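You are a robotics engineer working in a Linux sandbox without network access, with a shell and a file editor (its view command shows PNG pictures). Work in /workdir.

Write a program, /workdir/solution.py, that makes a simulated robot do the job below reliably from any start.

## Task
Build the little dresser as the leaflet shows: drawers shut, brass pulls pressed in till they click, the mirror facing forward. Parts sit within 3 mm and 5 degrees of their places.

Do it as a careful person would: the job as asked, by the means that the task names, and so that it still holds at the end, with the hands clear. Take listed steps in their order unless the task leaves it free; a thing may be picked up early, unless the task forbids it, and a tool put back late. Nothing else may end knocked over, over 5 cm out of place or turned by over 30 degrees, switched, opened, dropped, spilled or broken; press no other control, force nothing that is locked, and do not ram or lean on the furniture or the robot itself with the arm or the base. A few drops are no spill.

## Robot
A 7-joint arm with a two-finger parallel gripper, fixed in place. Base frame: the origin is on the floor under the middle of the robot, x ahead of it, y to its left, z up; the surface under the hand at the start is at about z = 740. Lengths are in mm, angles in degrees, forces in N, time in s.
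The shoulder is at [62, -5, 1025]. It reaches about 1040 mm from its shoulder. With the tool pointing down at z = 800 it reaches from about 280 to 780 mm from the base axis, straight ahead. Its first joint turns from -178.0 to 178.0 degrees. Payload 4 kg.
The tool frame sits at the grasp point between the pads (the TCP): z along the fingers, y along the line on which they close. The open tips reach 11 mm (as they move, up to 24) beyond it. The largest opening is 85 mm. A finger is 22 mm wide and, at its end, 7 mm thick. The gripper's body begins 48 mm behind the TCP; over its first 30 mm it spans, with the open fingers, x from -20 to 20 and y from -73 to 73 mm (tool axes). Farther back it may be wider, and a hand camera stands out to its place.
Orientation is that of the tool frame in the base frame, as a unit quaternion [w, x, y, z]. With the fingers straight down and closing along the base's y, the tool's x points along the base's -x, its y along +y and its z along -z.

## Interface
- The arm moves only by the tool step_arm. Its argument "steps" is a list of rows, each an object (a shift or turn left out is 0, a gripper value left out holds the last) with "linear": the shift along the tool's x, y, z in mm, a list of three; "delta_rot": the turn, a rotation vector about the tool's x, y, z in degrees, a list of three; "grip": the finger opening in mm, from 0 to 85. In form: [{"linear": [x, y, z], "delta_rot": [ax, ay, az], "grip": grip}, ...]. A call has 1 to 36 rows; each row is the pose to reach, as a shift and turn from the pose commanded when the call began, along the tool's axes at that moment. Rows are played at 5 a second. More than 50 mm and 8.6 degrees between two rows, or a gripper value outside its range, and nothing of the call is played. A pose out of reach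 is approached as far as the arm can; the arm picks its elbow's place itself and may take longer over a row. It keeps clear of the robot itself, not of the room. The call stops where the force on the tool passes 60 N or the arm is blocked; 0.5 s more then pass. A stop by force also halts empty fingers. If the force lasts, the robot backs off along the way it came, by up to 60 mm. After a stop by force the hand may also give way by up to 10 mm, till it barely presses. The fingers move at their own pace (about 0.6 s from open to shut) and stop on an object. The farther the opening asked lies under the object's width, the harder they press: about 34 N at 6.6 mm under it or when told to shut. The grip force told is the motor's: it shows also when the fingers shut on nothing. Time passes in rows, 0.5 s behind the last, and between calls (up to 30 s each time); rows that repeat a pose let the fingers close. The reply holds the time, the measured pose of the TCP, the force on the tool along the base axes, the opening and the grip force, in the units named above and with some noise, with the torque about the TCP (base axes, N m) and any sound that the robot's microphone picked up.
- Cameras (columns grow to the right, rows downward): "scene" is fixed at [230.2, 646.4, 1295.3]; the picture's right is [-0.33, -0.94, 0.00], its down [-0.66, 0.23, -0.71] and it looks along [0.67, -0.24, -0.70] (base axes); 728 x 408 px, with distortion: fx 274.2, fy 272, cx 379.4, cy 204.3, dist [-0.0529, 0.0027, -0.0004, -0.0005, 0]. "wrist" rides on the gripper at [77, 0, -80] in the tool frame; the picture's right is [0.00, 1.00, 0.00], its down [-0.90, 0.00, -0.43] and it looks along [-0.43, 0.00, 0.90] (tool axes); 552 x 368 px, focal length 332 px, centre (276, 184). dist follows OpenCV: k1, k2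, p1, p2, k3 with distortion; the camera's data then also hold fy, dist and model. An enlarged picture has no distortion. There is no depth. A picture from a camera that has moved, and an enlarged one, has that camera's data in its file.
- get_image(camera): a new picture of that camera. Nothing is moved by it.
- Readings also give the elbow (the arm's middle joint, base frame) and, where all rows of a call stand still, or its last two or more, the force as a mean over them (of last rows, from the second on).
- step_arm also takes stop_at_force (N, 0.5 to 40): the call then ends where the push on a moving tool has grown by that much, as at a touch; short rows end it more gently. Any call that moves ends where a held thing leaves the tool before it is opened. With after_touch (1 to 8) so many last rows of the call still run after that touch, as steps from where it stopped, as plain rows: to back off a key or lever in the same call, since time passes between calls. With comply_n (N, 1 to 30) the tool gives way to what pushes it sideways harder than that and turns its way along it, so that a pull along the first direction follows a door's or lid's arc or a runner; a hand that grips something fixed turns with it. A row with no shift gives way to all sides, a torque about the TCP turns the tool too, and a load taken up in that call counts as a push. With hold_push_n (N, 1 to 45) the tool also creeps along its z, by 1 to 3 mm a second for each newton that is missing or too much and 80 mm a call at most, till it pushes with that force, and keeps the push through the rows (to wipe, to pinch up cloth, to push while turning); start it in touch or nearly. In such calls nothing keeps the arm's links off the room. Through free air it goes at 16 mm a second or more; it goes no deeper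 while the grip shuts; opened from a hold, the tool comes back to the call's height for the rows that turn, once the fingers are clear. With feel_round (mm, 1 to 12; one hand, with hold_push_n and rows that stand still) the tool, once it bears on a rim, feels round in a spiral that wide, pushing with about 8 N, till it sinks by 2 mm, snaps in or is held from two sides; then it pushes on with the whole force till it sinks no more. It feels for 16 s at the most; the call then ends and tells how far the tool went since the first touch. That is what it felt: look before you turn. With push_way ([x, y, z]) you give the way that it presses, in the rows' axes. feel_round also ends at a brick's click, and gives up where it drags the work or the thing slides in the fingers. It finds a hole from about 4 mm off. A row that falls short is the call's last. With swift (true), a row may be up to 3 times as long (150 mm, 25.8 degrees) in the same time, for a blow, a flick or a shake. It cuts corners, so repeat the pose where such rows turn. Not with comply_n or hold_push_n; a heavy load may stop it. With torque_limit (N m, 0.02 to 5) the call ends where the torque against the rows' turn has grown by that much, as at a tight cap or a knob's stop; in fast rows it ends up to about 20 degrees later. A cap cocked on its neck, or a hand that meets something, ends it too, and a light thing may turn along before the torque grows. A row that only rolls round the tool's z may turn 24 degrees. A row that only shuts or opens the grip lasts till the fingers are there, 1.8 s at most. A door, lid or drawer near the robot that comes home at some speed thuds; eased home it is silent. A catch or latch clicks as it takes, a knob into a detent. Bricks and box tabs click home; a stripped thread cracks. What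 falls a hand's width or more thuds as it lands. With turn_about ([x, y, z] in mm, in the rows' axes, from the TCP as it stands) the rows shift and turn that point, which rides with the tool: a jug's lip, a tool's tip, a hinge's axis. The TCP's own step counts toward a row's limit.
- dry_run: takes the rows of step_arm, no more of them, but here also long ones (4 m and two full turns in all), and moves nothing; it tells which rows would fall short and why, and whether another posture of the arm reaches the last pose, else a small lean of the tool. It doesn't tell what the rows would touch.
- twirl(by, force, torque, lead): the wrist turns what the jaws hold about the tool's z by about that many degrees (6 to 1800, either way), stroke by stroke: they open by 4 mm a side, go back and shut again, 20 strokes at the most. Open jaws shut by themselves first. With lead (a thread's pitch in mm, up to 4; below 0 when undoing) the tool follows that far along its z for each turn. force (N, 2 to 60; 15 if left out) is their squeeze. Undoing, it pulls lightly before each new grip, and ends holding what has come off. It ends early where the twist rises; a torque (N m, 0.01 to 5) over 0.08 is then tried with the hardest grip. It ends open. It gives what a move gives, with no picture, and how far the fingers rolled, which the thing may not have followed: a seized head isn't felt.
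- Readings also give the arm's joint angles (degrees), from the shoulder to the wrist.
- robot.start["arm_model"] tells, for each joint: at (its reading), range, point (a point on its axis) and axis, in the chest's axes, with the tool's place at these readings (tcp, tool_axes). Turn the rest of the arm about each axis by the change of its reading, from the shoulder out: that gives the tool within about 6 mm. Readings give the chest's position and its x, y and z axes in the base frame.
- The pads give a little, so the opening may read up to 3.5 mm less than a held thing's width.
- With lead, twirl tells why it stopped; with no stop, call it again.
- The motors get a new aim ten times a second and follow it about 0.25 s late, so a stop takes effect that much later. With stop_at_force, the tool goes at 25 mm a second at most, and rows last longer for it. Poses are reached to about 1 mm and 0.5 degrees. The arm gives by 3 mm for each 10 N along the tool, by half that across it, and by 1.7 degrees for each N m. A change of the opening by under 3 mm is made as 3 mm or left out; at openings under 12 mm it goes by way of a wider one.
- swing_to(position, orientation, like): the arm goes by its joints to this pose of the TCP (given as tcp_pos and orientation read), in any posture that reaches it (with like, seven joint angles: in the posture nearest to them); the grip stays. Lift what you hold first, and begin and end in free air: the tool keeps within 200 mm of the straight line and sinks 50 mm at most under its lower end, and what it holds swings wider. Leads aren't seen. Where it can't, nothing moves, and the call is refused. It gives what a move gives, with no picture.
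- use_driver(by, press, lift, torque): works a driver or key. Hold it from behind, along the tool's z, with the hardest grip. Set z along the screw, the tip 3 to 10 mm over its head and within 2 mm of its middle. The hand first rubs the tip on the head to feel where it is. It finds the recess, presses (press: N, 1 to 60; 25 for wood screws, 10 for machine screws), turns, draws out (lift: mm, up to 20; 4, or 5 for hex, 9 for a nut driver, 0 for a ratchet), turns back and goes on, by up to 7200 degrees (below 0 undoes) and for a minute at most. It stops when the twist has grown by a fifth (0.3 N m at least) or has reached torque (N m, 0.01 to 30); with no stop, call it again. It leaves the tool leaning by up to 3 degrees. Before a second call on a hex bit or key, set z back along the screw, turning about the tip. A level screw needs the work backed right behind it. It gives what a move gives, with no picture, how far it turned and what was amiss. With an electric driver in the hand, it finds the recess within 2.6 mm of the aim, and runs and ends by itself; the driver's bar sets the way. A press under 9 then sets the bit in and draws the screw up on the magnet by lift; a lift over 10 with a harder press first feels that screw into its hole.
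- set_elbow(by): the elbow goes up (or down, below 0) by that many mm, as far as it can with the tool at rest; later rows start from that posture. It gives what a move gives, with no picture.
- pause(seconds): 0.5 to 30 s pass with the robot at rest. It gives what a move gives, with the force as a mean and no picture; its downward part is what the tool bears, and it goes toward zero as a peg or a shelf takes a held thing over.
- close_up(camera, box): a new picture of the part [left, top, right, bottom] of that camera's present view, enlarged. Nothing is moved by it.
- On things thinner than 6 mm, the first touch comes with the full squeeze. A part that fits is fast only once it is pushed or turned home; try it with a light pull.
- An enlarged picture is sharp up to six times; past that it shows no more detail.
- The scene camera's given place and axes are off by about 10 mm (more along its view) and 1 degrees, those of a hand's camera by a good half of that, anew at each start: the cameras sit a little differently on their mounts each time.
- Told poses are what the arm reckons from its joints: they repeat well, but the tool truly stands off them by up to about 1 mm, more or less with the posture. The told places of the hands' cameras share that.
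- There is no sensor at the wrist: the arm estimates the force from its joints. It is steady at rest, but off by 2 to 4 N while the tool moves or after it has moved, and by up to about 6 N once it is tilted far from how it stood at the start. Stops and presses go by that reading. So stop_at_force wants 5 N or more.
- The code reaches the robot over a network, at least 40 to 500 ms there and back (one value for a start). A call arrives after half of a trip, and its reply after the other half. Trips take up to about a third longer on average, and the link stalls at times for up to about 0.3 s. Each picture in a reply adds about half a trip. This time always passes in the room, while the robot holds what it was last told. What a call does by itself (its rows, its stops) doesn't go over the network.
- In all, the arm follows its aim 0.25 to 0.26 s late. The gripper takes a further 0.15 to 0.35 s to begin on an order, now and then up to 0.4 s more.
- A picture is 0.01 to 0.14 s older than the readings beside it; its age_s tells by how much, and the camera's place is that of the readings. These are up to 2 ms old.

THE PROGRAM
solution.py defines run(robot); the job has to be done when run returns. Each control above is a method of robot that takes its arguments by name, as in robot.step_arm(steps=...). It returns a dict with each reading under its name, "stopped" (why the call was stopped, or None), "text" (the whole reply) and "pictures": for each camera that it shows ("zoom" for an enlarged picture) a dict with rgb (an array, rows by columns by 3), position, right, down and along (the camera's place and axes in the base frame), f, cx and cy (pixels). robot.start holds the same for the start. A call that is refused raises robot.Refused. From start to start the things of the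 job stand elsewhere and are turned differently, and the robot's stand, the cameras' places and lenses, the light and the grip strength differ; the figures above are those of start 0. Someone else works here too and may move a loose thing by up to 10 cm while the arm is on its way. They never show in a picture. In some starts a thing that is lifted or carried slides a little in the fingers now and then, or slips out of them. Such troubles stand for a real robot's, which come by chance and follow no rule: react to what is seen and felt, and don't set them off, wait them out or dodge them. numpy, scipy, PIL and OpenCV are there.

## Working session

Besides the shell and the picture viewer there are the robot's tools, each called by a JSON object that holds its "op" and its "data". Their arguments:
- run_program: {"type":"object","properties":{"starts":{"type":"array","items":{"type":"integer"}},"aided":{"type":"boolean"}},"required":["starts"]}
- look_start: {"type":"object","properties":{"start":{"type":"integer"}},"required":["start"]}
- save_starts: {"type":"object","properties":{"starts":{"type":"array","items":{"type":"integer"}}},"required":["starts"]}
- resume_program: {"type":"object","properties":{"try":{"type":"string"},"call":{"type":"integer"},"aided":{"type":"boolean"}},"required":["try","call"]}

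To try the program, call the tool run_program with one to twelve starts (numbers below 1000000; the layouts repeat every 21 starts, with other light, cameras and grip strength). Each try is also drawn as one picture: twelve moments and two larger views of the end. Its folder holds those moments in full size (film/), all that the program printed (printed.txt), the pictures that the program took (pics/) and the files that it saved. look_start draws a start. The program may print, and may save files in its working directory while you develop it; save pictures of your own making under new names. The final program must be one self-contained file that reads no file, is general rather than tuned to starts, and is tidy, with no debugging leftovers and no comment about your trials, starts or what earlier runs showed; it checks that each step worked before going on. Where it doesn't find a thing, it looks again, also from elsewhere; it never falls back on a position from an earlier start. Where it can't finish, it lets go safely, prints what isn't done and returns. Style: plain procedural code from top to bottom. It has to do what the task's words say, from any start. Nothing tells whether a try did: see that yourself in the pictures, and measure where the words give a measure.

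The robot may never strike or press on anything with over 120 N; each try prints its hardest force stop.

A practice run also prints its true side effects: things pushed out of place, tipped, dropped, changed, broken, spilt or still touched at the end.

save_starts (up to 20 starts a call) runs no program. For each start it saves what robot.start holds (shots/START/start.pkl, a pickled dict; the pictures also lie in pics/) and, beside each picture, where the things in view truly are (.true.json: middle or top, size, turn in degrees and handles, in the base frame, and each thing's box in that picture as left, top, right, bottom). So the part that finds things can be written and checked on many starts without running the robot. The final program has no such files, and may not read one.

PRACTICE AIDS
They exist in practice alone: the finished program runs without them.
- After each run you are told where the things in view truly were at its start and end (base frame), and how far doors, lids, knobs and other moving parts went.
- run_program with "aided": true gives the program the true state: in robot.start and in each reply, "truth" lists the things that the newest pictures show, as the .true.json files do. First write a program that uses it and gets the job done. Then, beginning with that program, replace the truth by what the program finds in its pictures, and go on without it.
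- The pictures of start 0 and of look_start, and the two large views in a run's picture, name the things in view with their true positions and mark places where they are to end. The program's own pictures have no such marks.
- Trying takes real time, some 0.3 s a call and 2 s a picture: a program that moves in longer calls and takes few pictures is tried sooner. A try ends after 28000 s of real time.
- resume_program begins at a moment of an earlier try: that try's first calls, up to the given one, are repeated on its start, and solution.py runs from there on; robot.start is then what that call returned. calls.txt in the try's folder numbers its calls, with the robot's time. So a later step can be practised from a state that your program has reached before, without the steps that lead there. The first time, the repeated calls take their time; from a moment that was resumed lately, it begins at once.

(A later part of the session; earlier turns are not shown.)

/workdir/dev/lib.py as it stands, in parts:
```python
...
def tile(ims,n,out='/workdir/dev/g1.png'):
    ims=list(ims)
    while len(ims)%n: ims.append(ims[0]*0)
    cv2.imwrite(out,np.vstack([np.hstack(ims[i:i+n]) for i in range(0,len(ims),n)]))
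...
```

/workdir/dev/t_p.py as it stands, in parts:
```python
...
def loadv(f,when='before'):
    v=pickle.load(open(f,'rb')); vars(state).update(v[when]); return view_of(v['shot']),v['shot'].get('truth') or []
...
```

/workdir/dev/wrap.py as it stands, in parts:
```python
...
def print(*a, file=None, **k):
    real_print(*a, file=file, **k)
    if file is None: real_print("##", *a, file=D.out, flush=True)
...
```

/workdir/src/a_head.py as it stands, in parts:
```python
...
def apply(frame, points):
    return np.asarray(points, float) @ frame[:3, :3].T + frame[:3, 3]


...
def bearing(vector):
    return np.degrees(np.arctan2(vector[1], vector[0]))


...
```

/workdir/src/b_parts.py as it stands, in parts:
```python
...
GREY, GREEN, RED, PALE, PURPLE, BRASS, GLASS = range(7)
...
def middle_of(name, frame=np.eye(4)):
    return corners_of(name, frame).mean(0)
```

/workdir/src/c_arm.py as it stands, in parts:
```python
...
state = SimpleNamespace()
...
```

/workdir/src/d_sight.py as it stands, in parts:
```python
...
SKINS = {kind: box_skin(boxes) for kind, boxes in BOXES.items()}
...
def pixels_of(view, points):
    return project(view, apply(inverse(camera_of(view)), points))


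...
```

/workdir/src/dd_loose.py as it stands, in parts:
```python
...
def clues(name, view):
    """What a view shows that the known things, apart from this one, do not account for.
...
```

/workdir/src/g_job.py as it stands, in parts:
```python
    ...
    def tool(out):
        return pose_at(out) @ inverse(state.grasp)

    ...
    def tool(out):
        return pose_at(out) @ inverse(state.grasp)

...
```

```bash
cd /workdir && cat src/dd_loose.py src/e_round.py; cat dev/wrap.py dev/tr.sh
```

```text
# ---------------------------------------------------------------- seeing a part in any pose

QUARTER_TURNS = np.array([turn(*by) for by in Rotation.create_group("O").as_rotvec(degrees=True)])


def spread_out(image, radii):
    """Lets the peaks of an image fade out over these radii."""
    return np.max([cv2.dilate(image, cv2.getStructuringElement(cv2.MORPH_ELLIPSE, (2 * r + 1,) * 2))
                   * np.float32(1 - i / len(radii)) for i, r in enumerate(radii)], 0)


def clues(name, view):
    """What a view shows that the known things, apart from this one, do not account for.

    `colours` tells by pixel and colour how much a surface there would explain, `edges` does so
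    by pixel and direction, coarsely and finely, and `depth` tells how far off the known things are.
    """
    things = {other: frame for other, frame in state.poses.items() if other != name}
    height, width = view.free.shape
    grid = np.stack(np.meshgrid(np.arange(1.5, width, 4), np.arange(1.5, height, 4)), 2)
    depth, colour = (cv2.resize(np.float32(found).reshape(grid.shape[:2]), (width, height),
                                interpolation=cv2.INTER_NEAREST)
                     for found in cast(camera_of(view)[:3, 3], rays_of(view, grid), things))
    expected = cv2.dilate(np.float32(colour[..., None] == np.arange(GLASS)), np.ones((7, 7)))
    colours = view.colours - (view.colours[..., :GLASS] * expected).max(2, keepdims=True)
    colours[..., GLASS] = 0
    colours[~view.free] = 0

    explained = np.zeros(view.free.shape, np.uint8)
    for lines in filter(None, (edge_lines(other, things, view, 5) for other in things)):
        explained[pixel_index(view, lines.pixels)] = 1
    explained = cv2.dilate(explained, np.ones((6, 6), np.uint8))[..., None]
    gx, gy = view.slopes
    across = np.stack([np.linalg.norm(gy * np.cos(angle) - gx * np.sin(angle), axis=2)
                       for angle in np.float32(np.arange(8) * np.pi / 8)], 2)
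    strength = across ** 5 / ((gx ** 2 + gy ** 2).sum(2, keepdims=True) ** 2 + 1e-9)
    evidence = strength / (strength + 0.06)
    colours -= 1.5 * explained * evidence.max(2, keepdims=True)
    evidence *= 1 - np.float32(0.7) * explained
    edges = [(spread_out(evidence, radii) - 0.2) * view.free[..., None]
             for radii in ((1, 3, 5, 8), (0, 1, 2))]
    return SimpleNamespace(view=view, colours=colours, edges=edges,
                           depth=cv2.dilate(depth, np.ones((5, 5))))


def likeness(name, frames, all_clues, fine=True, most=600):
    """How well a part at each of these poses would account for the clues; goes by `most` points."""
    (points, normals, colours), (corners, ways, outward, _) = (
        [column[::len(column) // most + 1] for column in table[kind_of(name)]]
        for table in (SKINS, EDGES))
    skin_step, edge_step = (len(table[kind_of(name)][0]) // most + 1 for table in (SKINS, EDGES))
    scores = []
    for batch in np.array_split(frames, len(frames) * most // 100000 + 1):
        score = 0
        for clue in all_clues:
            local = np.float32(inverse(camera_of(clue.view)) @ batch)
            axes, origin = local[:, :3, :3].transpose(0, 2, 1), local[:, None, :3, 3]
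            eye = -origin @ local[:, :3, :3]

            seen = np.float32(points) @ axes + origin
            at = pixel_index(clue.view, project(clue.view, seen))
            area = np.maximum(eye[:, 0] @ normals.T - (points * normals).sum(1), 0)
            area *= (seen[..., 2] < clue.depth[at] + 8) / np.maximum(seen[..., 2], 20) ** 3
            score += 0.1 * skin_step * clue.view.focus ** 2 * (area * clue.colours[(*at, colours)]).sum(1)

            seen = np.float32(corners) @ axes + origin
            pixels = project(clue.view, seen)
            at = pixel_index(clue.view, pixels)
            dx, dy = np.moveaxis(project(clue.view, seen + np.float32(ways) @ axes) - pixels, 2, 0)
            shown = ((eye - corners) * outward > 0).any(2) & (seen[..., 2] < clue.depth[at] + 8)
            direction = np.rint(np.arctan2(dy, dx) * 8 / np.pi).astype(int) % 8
            score += 1.5 * edge_step * (np.hypot(dx, dy) * shown * clue.edges[fine][(*at, direction)]).sum(1)
        scores.append(score)
    return np.concatenate(scores)


def jitter(frames, pivot, spread, count):
    """For each pose, itself and others that are shifted and turned at random at a point of the part."""
    steps = state.random.normal(size=(len(frames) * count, 6)) * spread
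    steps *= state.random.uniform(0.2, 1.3, (len(steps), 1))
    steps[::count] = 0
    moves = np.tile(np.eye(4), (len(steps), 1, 1))
    moves[:, :3, :3] = Rotation.from_rotvec(steps[:, 3:], degrees=True).as_matrix()
    moves[:, :3, 3] = steps[:, :3]
    return np.repeat(frames, count, 0) @ pivot @ moves @ inverse(pivot)


def climb(name, frames, all_clues, pivot, spread, rounds, **detail):
    """Improves each of the poses by random steps that get smaller; gives them best first."""
    frames = np.reshape(frames, (-1, 4, 4))
    for scale in np.geomspace(1, 0.2, rounds):
        trials = jitter(frames, pivot, scale * np.array(spread), 30)
        scores = likeness(name, trials, all_clues, **detail).reshape(-1, 30)
        frames = trials[scores.argmax(1) + 30 * np.arange(len(frames))]
    return frames[np.argsort(-scores.max(1))]


def proof(name, frame, view):
    """How well the edges of a part show at this pose; a short edge counts nearly like a long one."""
    lines = edge_lines(name, {**things_near(frame[:3, 3]), name: frame}, view, 5)
    if not lines or not len(lines.seen):
        return 0
    gap, worth = nearest_edges(lines, 1.5)
    noise = np.hypot(0.65, 0.33 * view.focus / lines.seen[:, 2])
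    found = np.minimum(worth / np.where(lines.border, 0.35, 0.15), 1) * np.exp(-0.5 * (gap / noise) ** 2)
    _, edge, counts = np.unique(lines.edge, return_inverse=True, return_counts=True)
    return np.sum(np.where(lines.border, found - 0.55, found / 2 - 0.2) / np.sqrt(counts[edge]))


def guesses(name, clue, count):
    """Random poses in which a fallen part could lie where a view shows its colours."""
    size = np.ptp(corners_of(name), axis=0)
    own = np.maximum(clue.colours[..., np.unique(SKINS[kind_of(name)][2])].max(2), 0)
    weight = cv2.GaussianBlur(own, (0, 0), np.median(size) / 10 + 1).ravel().astype(float) ** 2 + 1e-4
    spots = state.random.choice(len(weight), count, p=weight / weight.sum())
    eye = camera_of(clue.view)[:3, 3]
    rays = rays_of(clue.view, np.column_stack(np.unravel_index(spots, own.shape)[::-1])) - eye
    ground = np.maximum(eye[2] + rays[:, 2] * clue.depth.ravel()[spots], state.table)

    chance = np.abs(QUARTER_TURNS[:, 2, :3]) @ (1 / size)
    faces = QUARTER_TURNS[state.random.choice(24, count, p=chance / chance.sum()), :3, :3]
    tilts = state.random.normal(size=(count, 3)) * state.random.choice((0, 10, 25), (count, 1))
    frames = np.tile(np.eye(4), (count, 1, 1))
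    frames[:, :3, :3] = (about("z", state.random.uniform(0, 2 * np.pi, count))
                         @ Rotation.from_rotvec(tilts, degrees=True).as_matrix() @ faces)
    height = ground + np.abs(frames[:, 2, :3]) @ size / 2 + state.random.choice((0, 0, 20), count)
    frames[:, :3, 3] = eye + rays * ((height - eye[2]) / np.minimum(rays[:, 2], -0.1))[:, None]
    return frames @ shift(*-middle_of(name))


def locate(name, views, guess=None):
    """The pose in which the views best show a part, however it lies, or None if none convinces."""
    all_clues = [clues(name, view) for view in views]
    pivot = shift(*middle_of(name))
    size = np.linalg.norm(np.ptp(corners_of(name), axis=0))
    others = obstacles(without=[name, "table"])

    def best_of(frames, count, **detail):
        return frames[np.argsort(-likeness(name, frames, all_clues, **detail))[:count]]

    def spread(share):
        return share * np.repeat((size, 90), 3)

    frames = np.concatenate([best_of(guesses(name, clue, 5000), 15, fine=False, most=100)
                             for clue in all_clues])
    if guess is not None:
        frames = np.concatenate([frames, guess[None]])
    frames = climb(name, frames, all_clues, pivot, spread(0.1), 12, fine=False, most=150)
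    # A part looks much the same when it is turned over.
    frames = (frames[:6:2, None] @ pivot @ QUARTER_TURNS @ inverse(pivot)).reshape(-1, 4, 4)
    frames = best_of(frames, 72 if size < 30 else 30, fine=False)
    frames = climb(name, frames, all_clues, pivot, spread(0.05), 10, fine=False, most=250)
    frames = climb(name, frames[:12], all_clues, pivot, spread(0.02), 10)
    if size > 30:
        frames = np.array([fit(name, frame, views, (2, 2, 2, 1.5, 1.5, 1.5), frame @ pivot)[0]
                           for frame in frames[:8]])
    merits = likeness(name, frames, all_clues, most=2000) / len(views)
    sunk = np.maximum(-clearance(frames, boxes_of(name), others),
                      [state.table - apply(frame, SKINS[kind_of(name)][0])[:, 2].min() for frame in frames])
    best = np.argmax(merits * (1 - 0.02 * np.maximum(sunk - 2, 0)))
    return frames[best], merits[best] / (size * views[0].focus / np.linalg.norm(
        frames[best][:3, 3] - views[0].told[:3, 3])), sunk[best]


# ---------------------------------------------------------------- looking round

LOOSE = ("plinth", "drawer 1", "drawer 2", "drawer 3", "top", "rack", "post holder", "pull holder",
         "leaflet")
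SWEEPS = (np.linspace(-45, 85, 5), np.linspace(-70, 110, 7))


def viewpoint(point, heading, slant, distance):
    """The tool's pose from which the camera looks at a point, `slant` off the vertical."""
    tool = downward(heading, slant + 25.5)
    camera = tool @ MOUNT
    return shift(*(point - distance * camera[:3, 2] - camera[:3, 3])) @ tool


def views_from(tools, most=99):
    """Views from the first of these poses that the arm can get to."""
    views = []
    for tool in tools:
        if (len(views) < most and posture(tool)[1] > 3
                and room_along(tool[None], obstacles())[0] > 20 and travel(tool)):
            views.append(look())
    return views


def views_of(point, distance, most):
    """A few views of a point from above, from ways that differ."""
    outward = bearing(point - state.shoulder)
    views, ways = [], []
    for slant, heading in ((-5, 0), *product((-28, 25), (70, -70, 0, 110, -110, 35, -35, 150, -150))):
        tool = viewpoint(point, outward + heading, slant, distance)
        camera = tool @ MOUNT
        if (len(views) < most and all(way @ camera[:3, 2] < 0.93 for way in ways)
                and cast(camera[:3, 3], point[None], things_near(point))[0] > 1 - 60 / distance
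                and (found := views_from([tool]))):
            views += found
            ways.append(camera[:3, 2])
    return views


def sweep(azimuths):
    """Views of the whole table, the near half first."""
    views = []
    for reach, slant, order in ((420, -5, 1), (720, 25, -1)):
        views += views_from([viewpoint(
            apply(turn(z=azimuth), (reach, 0, state.table)) + state.shoulder * (1, 1, 0),
            azimuth, slant, 530) for azimuth in azimuths[::order]])
    return views


def survey():
    """Sweeps the camera over the table until all things of the kit are found."""
    views = []
    for azimuths in SWEEPS:
        views += sweep(azimuths)
        missing = [name for name in LOOSE
                   if name not in state.poses and not find(name, views, state.shoulder, 900)]
        if not missing:
            break
    if set(missing) - {"leaflet"}:
        raise Trouble(f"not found: {', '.join(missing)}")
    state.unseen = 0
    return views


def find_again(name):
    """Looks for a thing that is no longer where it stood on the table; tells whether it was found."""
    before = state.poses[name]
    middle = middle_of(name, before)
    state.unseen = 0 if name in STEPS else 180
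    views, found = [], False
    for distance, most, radius in ((480, 1, 150), (540, 3, 300)):
        if not found:
            views += views_of(middle, distance, most)
            found = bool(views) and find(name, views, middle, radius)
    if found and name == "plinth" and apart(before, state.poses[name])[1] > 90:
        note(name, state.poses[name] @ turn(z=180))
    state.unseen = 0
    return found


def seek(name):
    """Looks for a missing part, near where it last was and then all over the table."""
    last = np.r_[state.lost[name][:2], state.table + 20]
    distance = 130 + np.linalg.norm(np.ptp(corners_of(name), axis=0))
    state.unseen = 150
    for azimuths in (None, *SWEEPS):
        views = views_of(last, 300 + distance / 2, 3) if azimuths is None else sweep(azimuths)
        frame = locate(name, views)[0] if views else None
        for _ in range(2 * (frame is not None)):
            state.poses[name], state.unseen = frame, 0
            views = views_of(middle_of(name, frame), distance, 4)
            del state.poses[name]
            guess, (frame, merit, sunk) = frame, locate(name, views, frame) if views else (frame, 0, 0)
            if np.linalg.norm(middle_of(name, frame) - middle_of(name, guess)) < 40:
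                break
        if frame is not None and merit > 0.5:
            del state.lost[name]
            return note(name, tidied(name, frame))
    raise Trouble(f"the {name} is not to be found")


def calibrate():
    """Finds how the camera sits on the hand, from views of the plinth from all sides."""
    for _ in range(3):
        plinth = resting("plinth", state.poses["plinth"])
        outward = bearing(plinth[:3, 3] - state.shoulder)
        views = views_from([viewpoint(
            apply(shift(*plinth[:3, 3]) @ turn(z=outward), (x, y, 0)), outward + heading, slant, distance)
            for heading, slant, distance, x, y in (
                (130, 0, 320, 0, 0), (90, -25, 350, 0, -50), (45, 0, 290, -50, 40),
                (0, 15, 310, 50, -60), (0, -25, 400, 0, 70), (-45, -25, 350, -60, -40),
                (-90, 5, 300, 60, 30), (-130, -15, 330, 0, 0), (-60, -20, 200, -30, -50),
                (0, -20, 190, 50, 40), (60, -20, 200, -40, 50))])
        sightings = []
        for view in views:
            frame = fit("plinth", plinth, [view], (9, 9, 5, 0.8, 0.8, 1.5))[0]
            frame, share, matches = fit("plinth", frame, [view], (2, 2, 2, 0.5, 0.5, 0.5))
            if share > 0.5:
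                sightings.append((frame, matches[0]))
        if len(sightings) >= max(4, len(views) - 1):
            error, plinth, miss = solve_camera(sightings, plinth)
            if miss < 0.6:
                state.camera_error = error
                state.pad_middle = np.median([pad_middle(view) for view in views])
                return note("plinth", resting("plinth", plinth))
        if not find_again("plinth"):
            break
    raise Trouble("the views of the plinth do not agree")


def refine(name, views, spread=(2.5, 2.5, 0.7, 0.15, 0.15, 1)):
    """Measures a thing on the table anew; tells whether it is still about where it was."""
    frame, share, _ = fit(name, resting(name, state.poses[name]), views, spread)
    if share > 0.5:
        note(name, frame)
    return share > 0.5




# ================================================================ development wrapper
import base64, pickle, sys, time, traceback, zlib, os
np.set_printoptions(precision=2, suppress=True, linewidth=200)
D = SimpleNamespace(calls=0, pending=[], n=0, truth={}, out=open("trace.txt", "w"), step="prep", t0=time.time())
def say(*a):
    print(*a, file=D.out, flush=True)
def dev_overlay(view, items):
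    im = cv2.resize((255 * (view.rgb[:, :, ::-1] / 255.) ** .75).astype(np.uint8), None, fx=2, fy=2, interpolation=cv2.INTER_CUBIC)
    for name, frame in items.items():
        l = edge_lines(name, items, view, 5)
        if not l or not len(l.seen): continue
        gap, w = nearest_edges(l, 1.5)
        tol = 2.2 * np.hypot(0.5, 0.25 * view.focus / l.seen[:, 2])
        for p, g, ww, b, t in zip(l.pixels, gap, w, l.border, tol):
            ok = abs(g) < t and ww > (.15 if b else .08)
            cv2.circle(im, tuple(np.rint(((p + .5) * 2 - .5) * 8).astype(int)), 10, ((0, 255, 0) if b else (255, 255, 0)) if ok else ((0, 0, 255) if b else (255, 0, 255)), -1, cv2.LINE_AA, 3)
    return im
def snapshot():
    return deepcopy({k: v for k, v in vars(state).items() if k not in ("robot", "reply")} | {"reply": {k: v for k, v in state.reply.items() if k not in ("pictures", "truth", "arm_model")}})
def flush():
    for tag, shot, view, before in D.pending:
        if D.step != "prep" and OVERLAYS:
            im = dev_overlay(view, {k: v for k, v in things_near(view.tool[:3, 3], 300).items() if k != "leaflet"})
            cv2.putText(im, tag, (5, 20), 0, 0.7, (0, 255, 255), 2)
            cv2.imwrite(f"o_{tag}.jpg", im)
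        pickle.dump(dict(shot=shot, before=before, after=snapshot()), open(f"v_{tag}.pkl", "wb"))
    D.pending = []
class Proxy:
    def __init__(self, robot):
        self.real, self.start, self.Refused = robot, robot.start, robot.Refused
    def __getattr__(self, name):
        def call(**kw):
            if name not in ("get_image", "close_up"): flush()
            try:
                r = getattr(self.real, name)(**kw)
            except self.Refused as e:
                say("   refused", name, str(e)[:200]); raise
            D.calls += 1
            if name in ("get_image", "close_up"):
                D.shot = dict(list(r["pictures"].values())[0], truth=r.get("truth")); D.truth = r.get("truth") or []
            else:
                extra = {k: v for k, v in r.items() if not k.startswith(("joints allow", "stopped in")) and k not in ("stopped", "text", "time", "tcp_pos", "orientation", "wrist_force", "ft_torque", "gripper_width", "grip_force", "joint angles", "mean force", "elbow", "pictures", "truth", "chest position", "chest axes")}
                last = kw["steps"][-1] if "steps" in kw else {}
                f = np.array(r["wrist_force"]); who = sys._getframe(1)
                while who.f_code.co_name in ("slide", "follow", "creep", "grip", "swing", "settle", "travel", "go_to"): who = who.f_back
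                loud = r["stopped"] or extra or np.abs(f).max() > 3.5
                if name == "step_arm" or loud:
                    say(("!" if loud else " ") + f"#{D.calls} {who.f_code.co_name}", name if not last else f"g{last['grip']}" if "grip" in last else np.round(last["linear"], 1), "at", r["tcp_pos"], "F", np.round(f).astype(int), "w", r["gripper_width"], (r["stopped"] or "").replace("the force on the tool changed by as much as was asked", "touch")[:60].split(";")[0], extra or "")
            return r
        return call
TRUE = {"plinth": "dresser plinth", "left side": "left dresser side", "right side": "right dresser side", "back": "back panel", "drawer": "little drawer", "top": "dresser top", "post": "mirror post", "mirror": "framed mirror", "pull": "brass pull", "rack": "panel rack", "post holder": "post holder", "pull holder": "knob holder", "leaflet": "dresser leaflet"}
def versus(name, frame):
    B = BOXES[kind_of(name)]; c = apply(frame, (B[:, 0:6:2].min(0) + B[:, 1:6:2].max(0)) / 2)
    ts = [t for t in D.truth if t["name"] == TRUE[kind_of(name)]]
    if not ts: return ""
    t = min(ts, key=lambda t: np.linalg.norm(c - t["centre"]))
    return "e " + " ".join(map(str, np.round([*((c - t['centre']) @ frame[:3, :3]), (bearing(frame[:3, 0]) - t['yaw'] + 90) % 180 - 90], 1))) + (f" tilt {t['tilt']}" if t['tilt'] % 90 else "")
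real_look, real_fit = look, fit
def look(box=None):
    view = real_look(box); D.n += 1
    tag = f"{D.calls:04d}_{D.step.replace(' ', '')}_{sys._getframe(1).f_code.co_name}"
    D.pending.append((tag, D.shot, view, snapshot()))
    return view
def fit(name, frame, views, spread, pivot=None, **kw):
    r = real_fit(name, frame, views, spread, pivot, **kw)
    f = sys._getframe(1); who = f.f_code.co_name
    if who not in ("find", "<listcomp>", "locate") and not (who == "sight_held" and spread[0] == 2):
        p = frame if pivot is None else pivot
        say(f" v{D.calls} {name} {who[-6:]} {r[1]:.2f}/{sum(len(m[2]) for m in r[2])}", *np.round(offset(p, r[0] @ inverse(frame) @ p), 1), versus(name, r[0]))
    return r
def wrap(fn, before=None, after=None):
    real = globals()[fn]
    def call(*a, **k):
        t = time.process_time(); b = before(*a, **k) if before else None
        r = real(*a, **k)
        if after: after(r, b, time.process_time() - t, *a, **k)
        return r
    globals()[fn] = call
def tilt(frame): return round(float(np.degrees(np.arccos(np.clip(frame[2, 2], -1, 1)))))
def hold_text(p):
    return "none" if p.merit < -900 else f"{p.merit:.0f} w{p.hold.width} tool {offset(np.eye(4), p.hold.tool).round()} " + (f"rest {p.rest.stand} {p.rest.frame[:3, 3].round()} tilt {tilt(p.rest.frame)}" if p.rest else "")
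def checkpoint(*a):
    flush(); pickle.dump((D.step, D.calls, snapshot()), open(f"c_{D.calls:04d}_{sys._getframe(2).f_code.co_name}.pkl", "wb"))
wrap("plan", checkpoint, lambda r, b, t, n: say(f"-- plan #{D.calls} {r[0]}", hold_text(r[1]), f"{t:.0f}s"))
wrap("locate", None, lambda r, b, t, n, v, g=None: say(f"-- locate #{D.calls} {n} views {len(v)} at {middle_of(n, r[0]).round()} tilt {tilt(r[0])} merit {r[1]:.2f} sunk {r[2]:.1f}", versus(n, r[0]), f"{t:.0f}s"))
wrap("sight_held", lambda *a: state.taken, lambda r, b, t, n, th: None if b is state.taken else say("-- slid", n, offset(np.eye(4), state.taken @ inverse(b)).round(1)))
wrap("sight_pull", None, lambda r, b, t, n, v: say(f" v{D.calls} {n} {r}", versus(n, state.poses[n])))
wrap("recover", lambda: (checkpoint(), say(f"-- recover #{D.calls} lost {list(state.lost)} held {state.held}")))
wrap("brass_share", None, lambda r, b, t, *a: say(f"   brass {r:.2f}"))
real_print = print
def print(*a, file=None, **k):
    real_print(*a, file=file, **k)
    if file is None: real_print("##", *a, file=D.out, flush=True)
real_swing = swing
def swing(tool, joints):
    key = state.held and D.drops.get(state.held)
    if key and sys._getframe(3).f_code.co_name in ("put_in", "set_down"):
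        how = key[0]
        if how[0] > 0:
            key[0] = (how[0] - 1, *how[1:])
        else:
            key.pop(0); by = offset(state.aim, tool); by *= min(1, how[1] / np.linalg.norm(by[:3]), 25 / np.linalg.norm(by[3:])); say("-- inject", how)
            rows = [{"linear": list(by[:3] * i / 5), "delta_rot": list(by[3:] * i / 5), "grip": 0 if i < 2 else 85} for i in range(1, 6)]
            state.robot.step_arm(steps=rows + 3 * rows[-1:])
            heed(state.robot.step_arm(steps=4 * [{"grip": 0}]), state.aim)
    real_swing(tool, joints)
real_build = build
class Halt(Exception): pass
def build(name):
    flush(); D.step = name
    if name == STOP_AT: raise Halt()
    say(f"== {name} from call {D.calls}, real {time.time() - D.t0:.0f} s")
    real_build(name)
    say("   placed", name, offset(state.poses["plinth"] @ PLACES[name], state.poses[name]))
real_prepare = prepare
def prepare():
    if D.prep:
        keep = {k: getattr(state, k) for k in ("reply", "aim", "opening")}
        vars(state).update(D.prep); vars(state).update(keep)
        state.outline = np.concatenate([corners_of(name, frame)[:, :2] for name, frame in state.poses.items()])
        choose_front()
    else:
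        real_prepare(); pickle.dump((None, 0, snapshot()), open("prep.pkl", "wb"))
    say("camera", offset(np.eye(4), state.camera_error))
real_run = run
def unpack(text): return pickle.loads(zlib.decompress(base64.b64decode(text)))
def run(robot):
    robot = Proxy(robot); D.drops = {}
    try:
        if RESUME:
            name, D.calls, snap = unpack(RESUME)
            vars(state).update(snap); state.robot = robot; D.drops = DROPS.get("resume", {})
            if "experiment" in globals():
                D.step = name or "x"; experiment()
            else:
                D.step = name
                if state.lost or state.held: recover()
                for step in STEPS[STEPS.index(name):]: build(step)
        else:
            D.start, D.prep = unpack(PREP).get(tuple(np.round(robot.start["pictures"]["scene"]["position"])), (None, None))
            D.drops = DROPS.get(D.start, {})
            if "experiment" in globals():
                begin(robot); prepare(); experiment()
            else:
                real_run(robot)
    except Halt:
        pass
    except Exception as e:
        say(traceback.format_exc()); print("FAILED at", D.step, repr(e))
    flush(); print(f"calls {D.calls} real {time.time() - D.t0:.0f} s")
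DROPS = {}
#!/bin/bash
# tr.sh run step-regex [n lines]
sed -n "/== $2/,\$p" /workdir/runs/$1/trace.txt | grep -v -E "^  File|^    [a-z~^]|Traceback|^ +[~^]+$|^ #[0-9]+ (take|squeeze|let_go|change_hold)|^$" | head -${3:-30} | cut -c1-140 | sed 's/stopped in row/row/'
```

```bash
cd /workdir && sed -n '/== pull 1/,$p' runs/020_start28/trace.txt | head -50 | cut -c1-170; ls runs/020_start28 | tail -50 | tr '\n' ' '
```

```text
== pull 1 from call 206, real 828 s
-- plan #206 pull 1 -45 w22.0 tool [  7.  -3.  23.   0. 176.   0.] rest None [541.   9. 748.] tilt 0 5s
 #207 take g60 at [518.1, 188.3, 1003.8] F [ 2  0 -3] w 60.9  
 v211 pull holder refine 0.98/111 -0.4 0.7 0.4 -0.0 -0.0 -0.0 e -0.2 -0.6 0.4 -0.3
   brass 1.00
 v211 pull 1 True e -0.9 -0.9 0.3 -0.3
 #212 take g36.0 at [675.2, 63.0, 853.7] F [ 1  0 -1] w 36.8  
 #213 take [-0.2  0.8 54.9] at [674.7, 58.0, 798.3] F [ 3  1 -1] w 36.8  
 #214 take [ 0. -0. 20.] at [674.5, 57.1, 778.5] F [ 2  2 -1] w 36.8  
 #215 take g0 at [674.5, 57.2, 778.6] F [2 2 0] w 22.0  
!#216 take [ -2.1   0.  -29.9] at [674.4, 57.3, 808.7] F [ 2  1 -4] w 22.0  
 #221 set_down [ 1.9  0.  29.9] at [548.1, 5.5, 776.4] F [2 1 0] w 22.0  
!#222 set_down [0.5 0.  7.5] at [548.6, 5.4, 772.4] F [2 1 1] w 22.0 stopped in row 8: touch 
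 #223 set_down [-0.   0.  -0.7] at [548.7, 5.3, 773.1] F [2 0 0] w 22.0  
 #224 let_go g36.0 at [548.7, 5.3, 773.1] F [2 0 0] w 35.7  
 #225 let_go [  0.   0. -75.] at [543.9, 5.0, 847.5] F [ 3  1 -3] w 35.7  
-- plan #225 pull 1 -18 w16 tool [   0.  -22.   20. -112.  112.   28.]  0s
 #226 take g60 at [543.8, 5.1, 847.4] F [ 2  0 -3] w 60.9  
   brass 0.98
 v233 pull 1 True e -1.6 -1.4 -0.0 18.8
 #234 take g26 at [541.6, -49.4, 834.0] F [ 2  0 -1] w 25.5  
 #235 take [ 0.1 -9.3 54.9] at [550.8, -23.1, 785.8] F [ 1  0 -1] w 25.5  
 #236 take [-0.  0. 20.] at [547.7, -14.6, 767.8] F [ 2 -1 -1] w 25.5  
 #237 take g0 at [548.0, -14.4, 767.7] F [ 2  1 -2] w 0.0  
 #238 take g26 at [548.0, -14.5, 767.8] F [ 2  1 -2] w 25.9  
 #239 take [ -0.  -0. -75.] at [559.2, -48.0, 834.3] F [ 2  0 -3] w 25.9  
## At the pull 1: the fingers missed the pull 1.
-- recover #239 lost [] held None
 #240 withdraw g30 at [559.1, -48.0, 834.2] F [ 2  0 -3] w 30.1  
 #241 withdraw [ -0.   0. -30.] at [563.2, -61.0, 860.8] F [ 2  1 -2] w 30.1  
 #242 withdraw [ -70.2    0.  -132.1] at [563.3, -60.9, 1010.0] F [ 2  0 -2] w 30.1  
 v242 plinth refine 0.00/0 -0.0 -0.0 0.0 0.0 0.0 -0.0 e -1.7 0.5 1.0 0.3
## At the pull 1: the dresser is not to be found.
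-- recover #242 lost [] held None
 #243 withdraw g30.1 at [563.2, -60.9, 1009.9] F [ 2  0 -2] w 30.1  
 #244 withdraw [ -0.  -0. -30.] at [567.5, -74.4, 1036.7] F [ 3  0 -2] w 30.1  
 #245 withdraw [ 0. -0.  0.] at [567.5, -74.3, 1036.7] F [ 3  0 -2] w 30.1  
 v245 plinth refine 0.00/0 -0.0 -0.0 0.0 0.0 0.0 -0.0 e -1.7 0.5 1.0 0.3
## At the pull 1: the dresser is not to be found.
-- recover #245 lost [] held None
 #246 withdraw g30.1 at [567.5, -74.3, 1036.7] F [ 3  0 -2] w 30.1  
 #247 withdraw [  0.   0. -30.] at [572.1, -87.9, 1062.6] F [ 3  1 -2] w 30.1  
 #248 withdraw [-0.  0.  0.] at [572.1, -87.8, 1062.7] F [ 3  0 -2] w 30.1  
 v248 plinth refine 0.00/0 -0.0 -0.0 0.0 0.0 0.0 -0.0 e -1.7 0.5 1.0 0.3
## At the pull 1: the dresser is not to be found.
-- recover #248 lost [] held None
 #249 withdraw g30.1 at [572.1, -87.8, 1062.7] F [ 3  1 -2] w 30.1  
 #250 withdraw [ -0.   0. -30.] at [576.7, -100.7, 1089.8] F [ 3  0 -3] w 30.1  
 #251 withdraw [-0.  0. -0.] at [576.7, -100.7, 1089.8] F [ 3  0 -3] w 30.1  
 v251 plinth refine 0.00/0 -0.0 -0.0 0.0 0.0 0.0 -0.0 e -1.7 0.5 1.0 0.3
solution.py trace.txt v_0005_rightside_sight_stock.pkl v_0006_rightside_zoom_on.pkl v_0015_rightside_sight_held.pkl v_0016_rightside_zoom_on.pkl v_0018_rightside_sight_held.pkl v_0019_rightside_zoom_on.pkl v_0024_rightside_check.pkl v_0030_leftside_sight_stock.pkl v_0031_leftside_zoom_on.pkl v_0040_leftside_sight_held.pkl v_0041_leftside_zoom_on.pkl v_0043_leftside_sight_held.pkl v_0044_leftside_zoom_on.pkl v_0049_leftside_check.pkl v_0053_back_sight_stock.pkl v_0054_back_zoom_on.pkl v_0064_back_sight_held.pkl v_0065_back_zoom_on.pkl v_0067_back_sight_held.pkl v_0068_back_zoom_on.pkl v_0073_back_sight_held.pkl v_0074_back_zoom_on.pkl v_0079_back_check.pkl v_0083_drawer1_views_from.pkl v_0090_drawer1_sight_stock.pkl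 v_0102_drawer1_sight_held.pkl v_0104_drawer1_sight_held.pkl v_0109_drawer1_sight_held.pkl v_0117_drawer1_check.pkl v_0120_drawer2_views_from.pkl v_0127_drawer2_sight_stock.pkl v_0140_drawer2_sight_held.pkl v_0142_drawer2_sight_held.pkl v_0148_drawer2_check.pkl v_0151_drawer3_views_from.pkl v_0156_drawer3_sight_stock.pkl v_0168_drawer3_sight_held.pkl v_0170_drawer3_sight_held.pkl v_0176_drawer3_check.pkl v_0179_top_views_from.pkl v_0186_top_sight_stock.pkl v_0197_top_sight_held.pkl v_0199_top_sight_held.pkl v_0202_top_sight_held.pkl v_0206_top_check.pkl v_0211_pull1_sight_stock.pkl v_0232_pull1_sight_stock.pkl v_0233_pull1_zoom_on.pkl 
```

View /workdir/runs/020_start28/film.png

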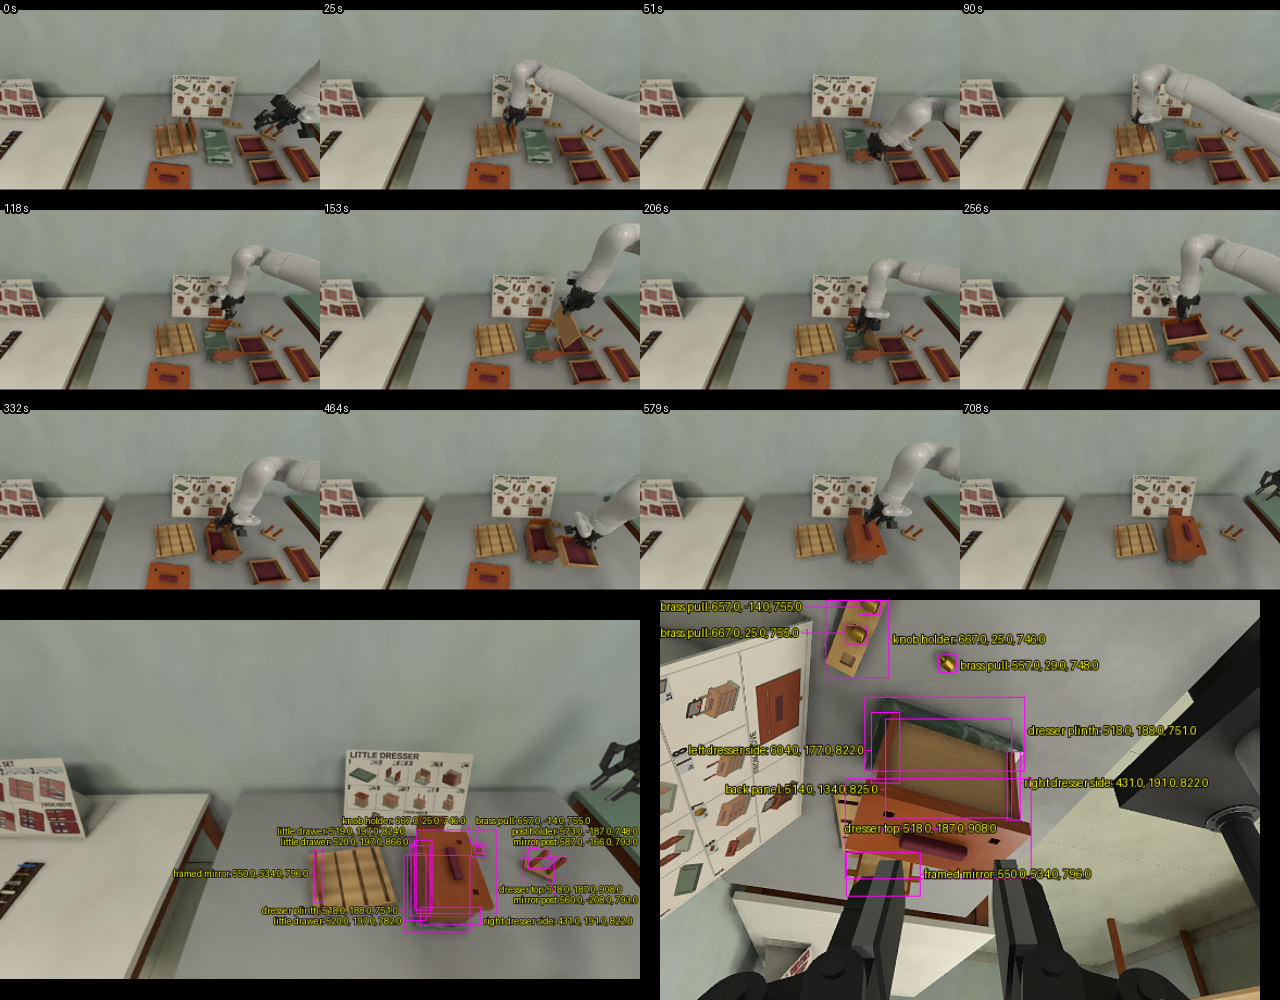

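```bash
cd /workdir && cat dev/t_p.py | head -40; cat dev/lib.py | head -60; cat dev/mk.py
```

```text
exec(open('/workdir/dev/lib.py').read())
def loadv(f,when='before'):
    v=pickle.load(open(f,'rb')); vars(state).update(v[when]); return view_of(v['shot']),v['shot'].get('truth') or []
if __name__=='__main__':
  for f in sorted(glob.glob('/workdir/runs/013_start5/v_02[678]*pull*')+glob.glob('/workdir/runs/014_start5/v_*')):
    if 'zoom' in f: continue
    v,T=loadv(f); P=shift(432,-27,762)@turn(z=25)
    tool=inverse(P)@v.tool
    out=f"{f[-26:-12]} tcp {tool[:3,3]} pred {(tool@state.taken)[:3,3]-(0,3,0)}"
    for n in ('brass pull','little drawer','dresser plinth'):
        ts=[t for t in T if t['name']==n]
        if ts:
            t=min(ts,key=lambda t:np.linalg.norm(t['centre']-v.tool[:3,3]+(0,0,30))); out+=f" | {apply(inverse(P),t['centre'])} t{t['tilt']} {t['foot_top_z']}"
    print(out)
import pickle,time,sys,glob
for f in sorted(glob.glob('/workdir/src/*.py')): exec(compile(open(f).read(),f,'exec'))
np.set_printoptions(precision=2,suppress=True,linewidth=190)
PAL=np.array([(128,128,128),(0,200,0),(0,60,255),(120,200,240),(200,0,200),(0,255,255),(255,200,0)],np.float32)
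def load(run,s):
    st=pickle.load(open(f'/workdir/shots/{s%21}/start.pkl','rb')); begin(SimpleNamespace(start=st))
    state.white=white_of(st['pictures']['wrist']['rgb'])
    L=pickle.load(open(f'/workdir/runs/{run}_start{s}/log.pkl','rb'))
    truth={}
    for l in L:
        for t in l['truth'] or []: truth[(t['name'],tuple(t['centre']))]=t
    return L,list(truth.values())
def overlay(view,items,sc=2):
    im=cv2.resize((255*(view.rgb[:,:,::-1]/255.)**.75).astype(np.uint8),None,fx=sc,fy=sc,interpolation=cv2.INTER_CUBIC)
    for name,frame in items:
        l=edge_lines(name,dict(items),view,5)
        if not l or not len(l.seen): continue
        gap,w=nearest_edges(l,1.5)
        for p,g,ww,b in zip(l.pixels,gap,w,l.border):
            ok=abs(g)<1.3 and ww>(.15 if b else .05)
            cv2.circle(im,tuple(np.rint(((p+.5)*sc-.5)*8).astype(int)),8,((0,255,0) if b else (255,255,0)) if ok else ((0,0,255) if b else (255,0,255)),-1,cv2.LINE_AA,3)
    return im
def tile(ims,n,out='/workdir/dev/g1.png'):
    ims=list(ims)
    while len(ims)%n: ims.append(ims[0]*0)
    cv2.imwrite(out,np.vstack([np.hstack(ims[i:i+n]) for i in range(0,len(ims),n)]))
TRUE = {"plinth": "dresser plinth", "left side": "left dresser side", "right side": "right dresser side", "back": "back panel", "drawer": "little drawer", "top": "dresser top", "post": "mirror post", "mirror": "framed mirror", "pull": "brass pull", "rack": "panel rack", "post holder": "post holder", "pull holder": "knob holder", "leaflet": "dresser leaflet"}
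def true_of(T,name,frame):
    c=middle_of(name,frame); ts=[t for t in T if t['name']==TRUE[kind_of(name)]]
    return min(ts,key=lambda t:np.linalg.norm(c-t['centre'])) if ts else None
def err(T,name,frame):
    t=true_of(T,name,frame)
    return ((middle_of(name,frame)-t['centre'])@frame[:3,:3]).round(1) if t else None
"""python3 dev/mk.py [resume=runs/X/s_name.pkl] [stop=name] [plain]"""
import sys,glob,base64,zlib,pickle
a=dict((x.split('=')+[''])[:2] for x in sys.argv[1:])
s=''.join(open(f).read().rstrip('\n')+'\n\n\n' for f in sorted(glob.glob('/workdir/src/*.py'))).rstrip('\n')+'\n'
if 'plain' not in a:
    r=None
    if 'resume' in a:
        b=open(a['resume'],'rb').read()
        if '/v_' in a['resume']:
            import numpy; v=pickle.loads(b); b=pickle.dumps((None,int(a['resume'].split('/v_')[1][:4]),v[a.get('when','before')]))
        r=base64.b64encode(zlib.compress(b)).decode(); print('resume at call',pickle.loads(b)[1])
    s+=open('/workdir/dev/wrap.py').read()+f"RESUME = {r!r}\nSTOP_AT = {a.get('stop')!r}\nOVERLAYS = {'noov' not in a}\n"
    import json,os,numpy as np
    P={}
    for n in filter(None,a.get('prep','').split(',')):
        f=sorted(glob.glob(f'/workdir/runs/*_start{n}/prep.pkl')+glob.glob(f'/workdir/runs/019_start{n}/s_rightside.pkl'))[-1]
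        P[tuple(np.round(json.load(open(os.path.dirname(f)+'/pics/000_scene.json'))['position']))]=(int(n),pickle.load(open(f,'rb'))[2])
    s+=f"PREP = {base64.b64encode(zlib.compress(pickle.dumps(P))).decode()!r}\n"
    if 'extra' in a: s+=open(a['extra']).read()
open('/workdir/solution.py','w').write(s); compile(s,'s','exec'); print(len(s.splitlines()),'lines')
```

```bash
cd /workdir && sed -n '/== pull 1/,$p' runs/020_start29/trace.txt | head -28 | cut -c1-170; grep -E "^==|^--|^##|placed" runs/020_start28/trace.txt | head -40 | cut -c1-150
```

```text
== pull 1 from call 195, real 646 s
-- plan #195 pull 1 -45 w22.0 tool [  7.  -3.  23.   0. 176.   0.] rest None [ 554. -105.  748.] tilt 0 5s
 #196 take g60 at [566.0, 59.6, 1007.3] F [ 1  0 -2] w 60.9  
 v201 pull holder refine 0.98/111 0.5 0.0 -0.3 -0.0 0.0 -0.3 e -0.9 0.6 -0.3 -0.0
   brass 1.00
 v201 pull 1 True e -0.6 0.3 -0.3 -0.0
 #202 take g36.0 at [671.1, -143.4, 853.1] F [1 0 0] w 36.3  
 #203 take [-0.5 -0.2 55.1] at [669.2, -147.3, 797.9] F [ 2  0 -2] w 36.9  
 #204 take [ 0.  0. 20.] at [668.6, -148.8, 778.3] F [ 0  1 -2] w 36.3  
 #205 take g0 at [668.7, -148.4, 778.1] F [1 1 1] w 21.9  
 #206 take [ -2.1   0.  -29.9] at [668.1, -148.6, 808.2] F [ 0 -1 -3] w 21.9  
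 #212 set_down [ 2.2  0.  29.9] at [560.5, -108.0, 776.5] F [ 2  0 -1] w 21.9  
 #213 set_down [0.6 0.  7.5] at [561.0, -108.2, 770.8] F [1 0 3] w 21.9  
 #214 set_down [-0.1  0.  -0.7] at [561.0, -108.2, 770.8] F [1 0 2] w 21.9  
 #215 let_go g36.0 at [560.7, -108.3, 769.3] F [ 2  0 -1] w 36.0  
 #216 let_go [ -0.   0. -75.] at [555.1, -108.6, 844.2] F [ 1  1 -2] w 36.0  
-- plan #216 pull 1 -18 w16 tool [   0.  -22.   20. -112.  112.   28.]  0s
 #217 take g60 at [555.0, -108.6, 844.0] F [ 1  1 -2] w 60.0  
   brass 0.99
 v222 pull 1 True e -1.2 -1.5 0.0 11.7
 #223 take g26 at [554.7, -162.2, 833.8] F [ 0  0 -3] w 26.1  
 #224 take [ 2.1 -5.5 53.5] at [559.8, -139.6, 785.9] F [ 2  0 -2] w 26.1  
 #225 take [-0.  0. 20.] at [558.2, -129.4, 767.9] F [ 0  1 -3] w 26.1  
 #226 take g0 at [558.4, -129.9, 767.8] F [0 1 0] w 0.0  
 #227 take g26 at [558.4, -129.9, 767.8] F [1 1 0] w 26.1  
 #228 take [  0.  -0. -75.] at [565.3, -164.4, 834.3] F [ 0  2 -3] w 26.1  
## At the pull 1: the fingers missed the pull 1.
-- recover #228 lost [] held None
== right side from call 0, real 6 s
-- plan #0 right side -1 w10 tool [  0.   4. 128. 125. 125.  -5.]  0s
   placed right side [ 0.05 -0.04  0.15 -0.16 -0.15 -0.11]
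== left side from call 24, real 64 s
-- plan #24 left side -1 w10 tool [   0.    4.  128. -125.  125.    5.]  0s
   placed left side [-0.07 -0.08 -0.09 -0.09  0.01 -0.01]
== back from call 49, real 132 s
-- plan #49 back -2 w6 tool [-30.   0. 120.   0. 180.   0.]  1s
   placed back [-0.21  0.02 -0.13 -0.12 -0.12  0.12]
== drawer 1 from call 79, real 233 s
-- plan #79 drawer 1 -7 w9 tool [  0.  -4.  35. 178.   0.  23.]  0s
-- slid drawer 1 [0.7 0.  9.4 0.  0.3 0. ]
   placed drawer 1 [-0.12  0.15 -0.22 -0.11 -0.3   0.06]
== drawer 2 from call 117, real 465 s
-- plan #117 drawer 2 -1 w9 tool [ 10.  -4.  35. 180.   0.   0.]  0s
-- slid drawer 2 [-0.5  0.   2.3  0.   0.2  0. ]
   placed drawer 2 [ 0.3  -0.03  1.28 -0.69 -0.36  0.  ]
== drawer 3 from call 148, real 603 s
-- plan #148 drawer 3 -4 w9 tool [  0.  -4.  35. 176.  -0. -39.]  0s
-- slid drawer 3 [ 2.3  0.   4.6 -0.  -3.1  0. ]
   placed drawer 3 [-0.32  0.46  0.24  0.11 -0.34 -0.08]
== top from call 176, real 725 s
-- plan #176 top 0 w22 tool [  0.   0.  46. 180.   0.   0.]  0s
   placed top [ 0.89  0.48  0.42 -0.61 -0.42 -0.12]
== pull 1 from call 206, real 828 s
-- plan #206 pull 1 -45 w22.0 tool [  7.  -3.  23.   0. 176.   0.] rest None [541.   9. 748.] tilt 0 5s
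-- plan #225 pull 1 -18 w16 tool [   0.  -22.   20. -112.  112.   28.]  0s
## At the pull 1: the fingers missed the pull 1.
-- recover #239 lost [] held None
## At the pull 1: the dresser is not to be found.
-- recover #242 lost [] held None
## At the pull 1: the dresser is not to be found.
-- recover #245 lost [] held None
## At the pull 1: the dresser is not to be found.
-- recover #248 lost [] held None
## At the pull 1: the dresser is not to be found.
-- recover #251 lost [] held None
## At the pull 1: the dresser is not to be found.
-- recover #254 lost [] held None
## At the pull 1: the dresser is not to be found.
```

```bash
cd /workdir && export OMP_NUM_THREADS=1 OPENBLAS_NUM_THREADS=1 && cat > dev/t2.py <<'E'
exec(open('dev/t_p.py').read().split("if __name__")[0])
ims=[]
for f in sorted(glob.glob('runs/020_start2[89]/v_*pull1*')):
    v,T=loadv(f,'after')
    print(f, state.reply['time'], v.tool[:3,3].round(), middle_of('pull 1',state.poses['pull 1']), [(t['centre'],t['yaw'],t['tilt']) for t in T if t['name']=='brass pull' and t['centre'][2]<752])
    if 'zoom' in f:
        im=v.rgb[:,:,::-1].copy()
        for p in pixels_of(v,apply(state.poses['pull 1'],SKINS['pull'][0][::3])): cv2.circle(im,tuple(p.astype(int)),0,(255,0,255))
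        ims+= [v.rgb[:,:,::-1],im]
tile(ims,2)
E
python3 dev/t2.py; grep -n -A12 "def regrip\|def turn_pull\|def present\|def change_hold" dev/src_v1/*.py | head -80
```

```text
runs/020_start28/v_0211_pull1_sight_stock.pkl 593.7 [675.  63. 853.] [676.4   64.13 755.33] []
runs/020_start28/v_0232_pull1_sight_stock.pkl 643.9 [542. -49. 834.] [541.92   4.12 747.99] [([543.0, 6.0, 748.0], 0.0, 90)]
runs/020_start28/v_0233_pull1_zoom_on.pkl 643.9 [542. -49. 834.] [541.92   4.12 747.99] [([543.0, 6.0, 748.0], 0.0, 90)]
runs/020_start29/v_0201_pull1_sight_stock.pkl 507.1 [ 671. -144.  853.] [ 671.56 -142.56  754.69] []
runs/020_start29/v_0221_pull1_sight_stock.pkl 560.8 [ 555. -162.  834.] [ 554.18 -110.75  748.  ] [([555.0, -109.0, 748.0], 0.0, 90)]
runs/020_start29/v_0222_pull1_zoom_on.pkl 560.8 [ 555. -162.  834.] [ 554.18 -110.75  748.  ] [([555.0, -109.0, 748.0], 0.0, 90)]
dev/src_v1/g_job.py:104:def change_hold(name, chosen):
dev/src_v1/g_job.py-105-    """Sets the part down, turns the loosened fingers about it, and takes it up again."""
dev/src_v1/g_job.py-106-    how = HANDLING[kind_of(name)]
dev/src_v1/g_job.py-107-    others = obstacles(without=["table"])
dev/src_v1/g_job.py-108-
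dev/src_v1/g_job.py-109-    def tools_at(frame):
dev/src_v1/g_job.py-110-        return [*picking(name, frame, inverse(state.grasp))[:0:-1], *picking(name, frame, chosen.hold)[1:]]
dev/src_v1/g_job.py-111-
dev/src_v1/g_job.py-112-    def merit(frame):
dev/src_v1/g_job.py-113-        return merit_of(name, tools_at(frame), others) - np.abs(
dev/src_v1/g_job.py-114-            posture(*tools_at(frame))[0] - state.reply["joint angles"]).max() / 100
dev/src_v1/g_job.py-115-
dev/src_v1/g_job.py-116-    frame = max(resting_places(name), key=merit)
```

View /workdir/dev/g1.png

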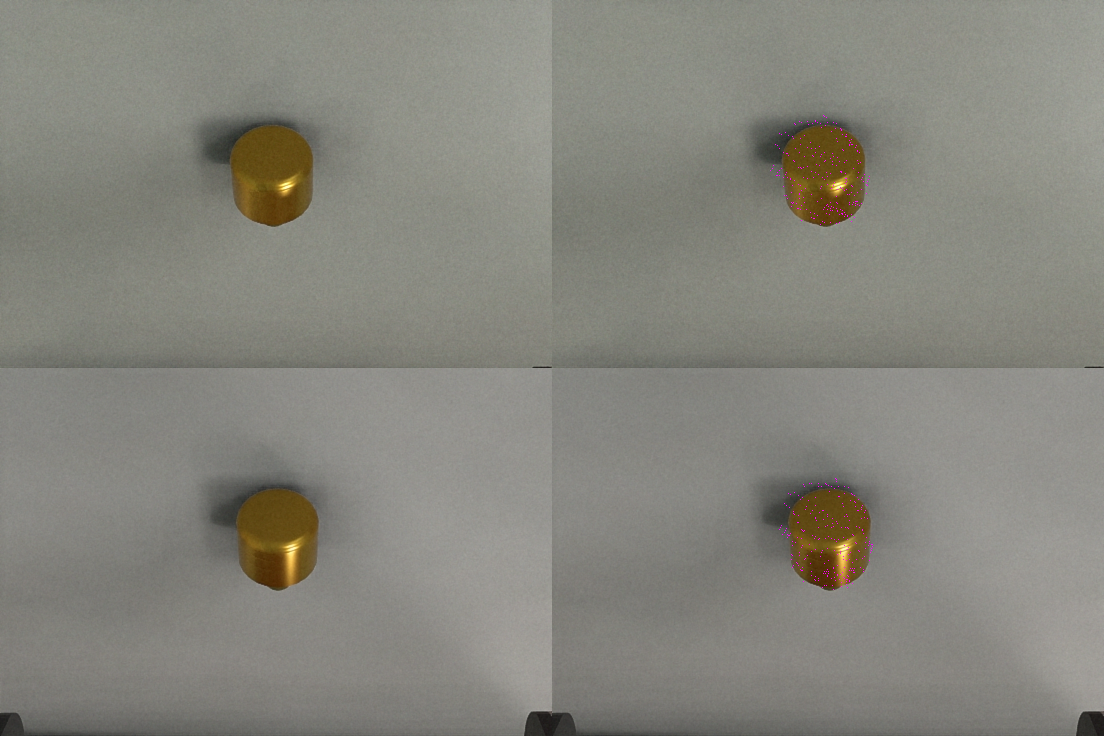

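```bash
cd /workdir && export OMP_NUM_THREADS=1 OPENBLAS_NUM_THREADS=1 && cat > dev/t2.py <<'E'
exec(open('dev/t_p.py').read().split("if __name__")[0])
ims=[]
for f in sorted(glob.glob('runs/020_start2[89]/v_*pull1_zoom*')):
    v,T=loadv(f,'before')
    c=clues('pull 1',v)
    print(middle_of('pull 1',state.poses['pull 1']), bearing(state.poses['pull 1'][:3,0]), [(t['centre'],t['yaw'],t['tilt']) for t in T if t['name']=='brass pull' and t['centre'][2]<752], v.focus)
    im=np.uint8(np.clip(128+127*c.colours[...,BRASS],0,255))
    im=np.dstack([im]*3)
    for p in pixels_of(v,apply(state.poses['pull 1'],SKINS['pull'][0][::3])): cv2.circle(im,tuple(p.astype(int)),0,(255,0,255))
    ims+=[cv2.resize(x[90:260,170:370],None,fx=2.5,fy=2.5) for x in (v.rgb[:,:,::-1],im)]
tile(ims,2)
E
python3 dev/t2.py; sed -n '104,135p' dev/src_v1/g_job.py
```

```text
[541.47   5.54 747.99] 0.0037867330639809902 [([543.0, 6.0, 748.0], 0.0, 90)] 985.6
[ 554.51 -108.06  748.  ] 0.3436492062010576 [([555.0, -109.0, 748.0], 0.0, 90)] 984.8
def change_hold(name, chosen):
    """Sets the part down, turns the loosened fingers about it, and takes it up again."""
    how = HANDLING[kind_of(name)]
    others = obstacles(without=["table"])

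    def tools_at(frame):
        return [*picking(name, frame, inverse(state.grasp))[:0:-1], *picking(name, frame, chosen.hold)[1:]]

    def merit(frame):
        return merit_of(name, tools_at(frame), others) - np.abs(
            posture(*tools_at(frame))[0] - state.reply["joint angles"]).max() / 100

    frame = max(resting_places(name), key=merit)
    lifted, down = tools_at(frame)[:2]
    go_to(*tools_at(frame))
    look()
    slide(shift(z=how.lift + 3) @ down, 5)
    if creep(shift(z=-2) @ down, 6, pace=1) > 4.5:
        slide(lifted)
        raise Trouble(f"the {name} could not be set down")
    slide(shift(z=0.7) @ state.aim)
    frame = shift(z=frame[2, 3] - (state.aim @ state.grasp)[2, 3]) @ state.aim @ state.grasp
    grip(how.width + 4)
    look()
    slide(frame @ chosen.hold, 2)
    look()
    note(name, frame)
    squeeze(name)
    state.grasp = state.taken = centred(state.grasp, chosen.hold)
    slide(shift(z=how.lift + 20) @ state.aim, 5)
```

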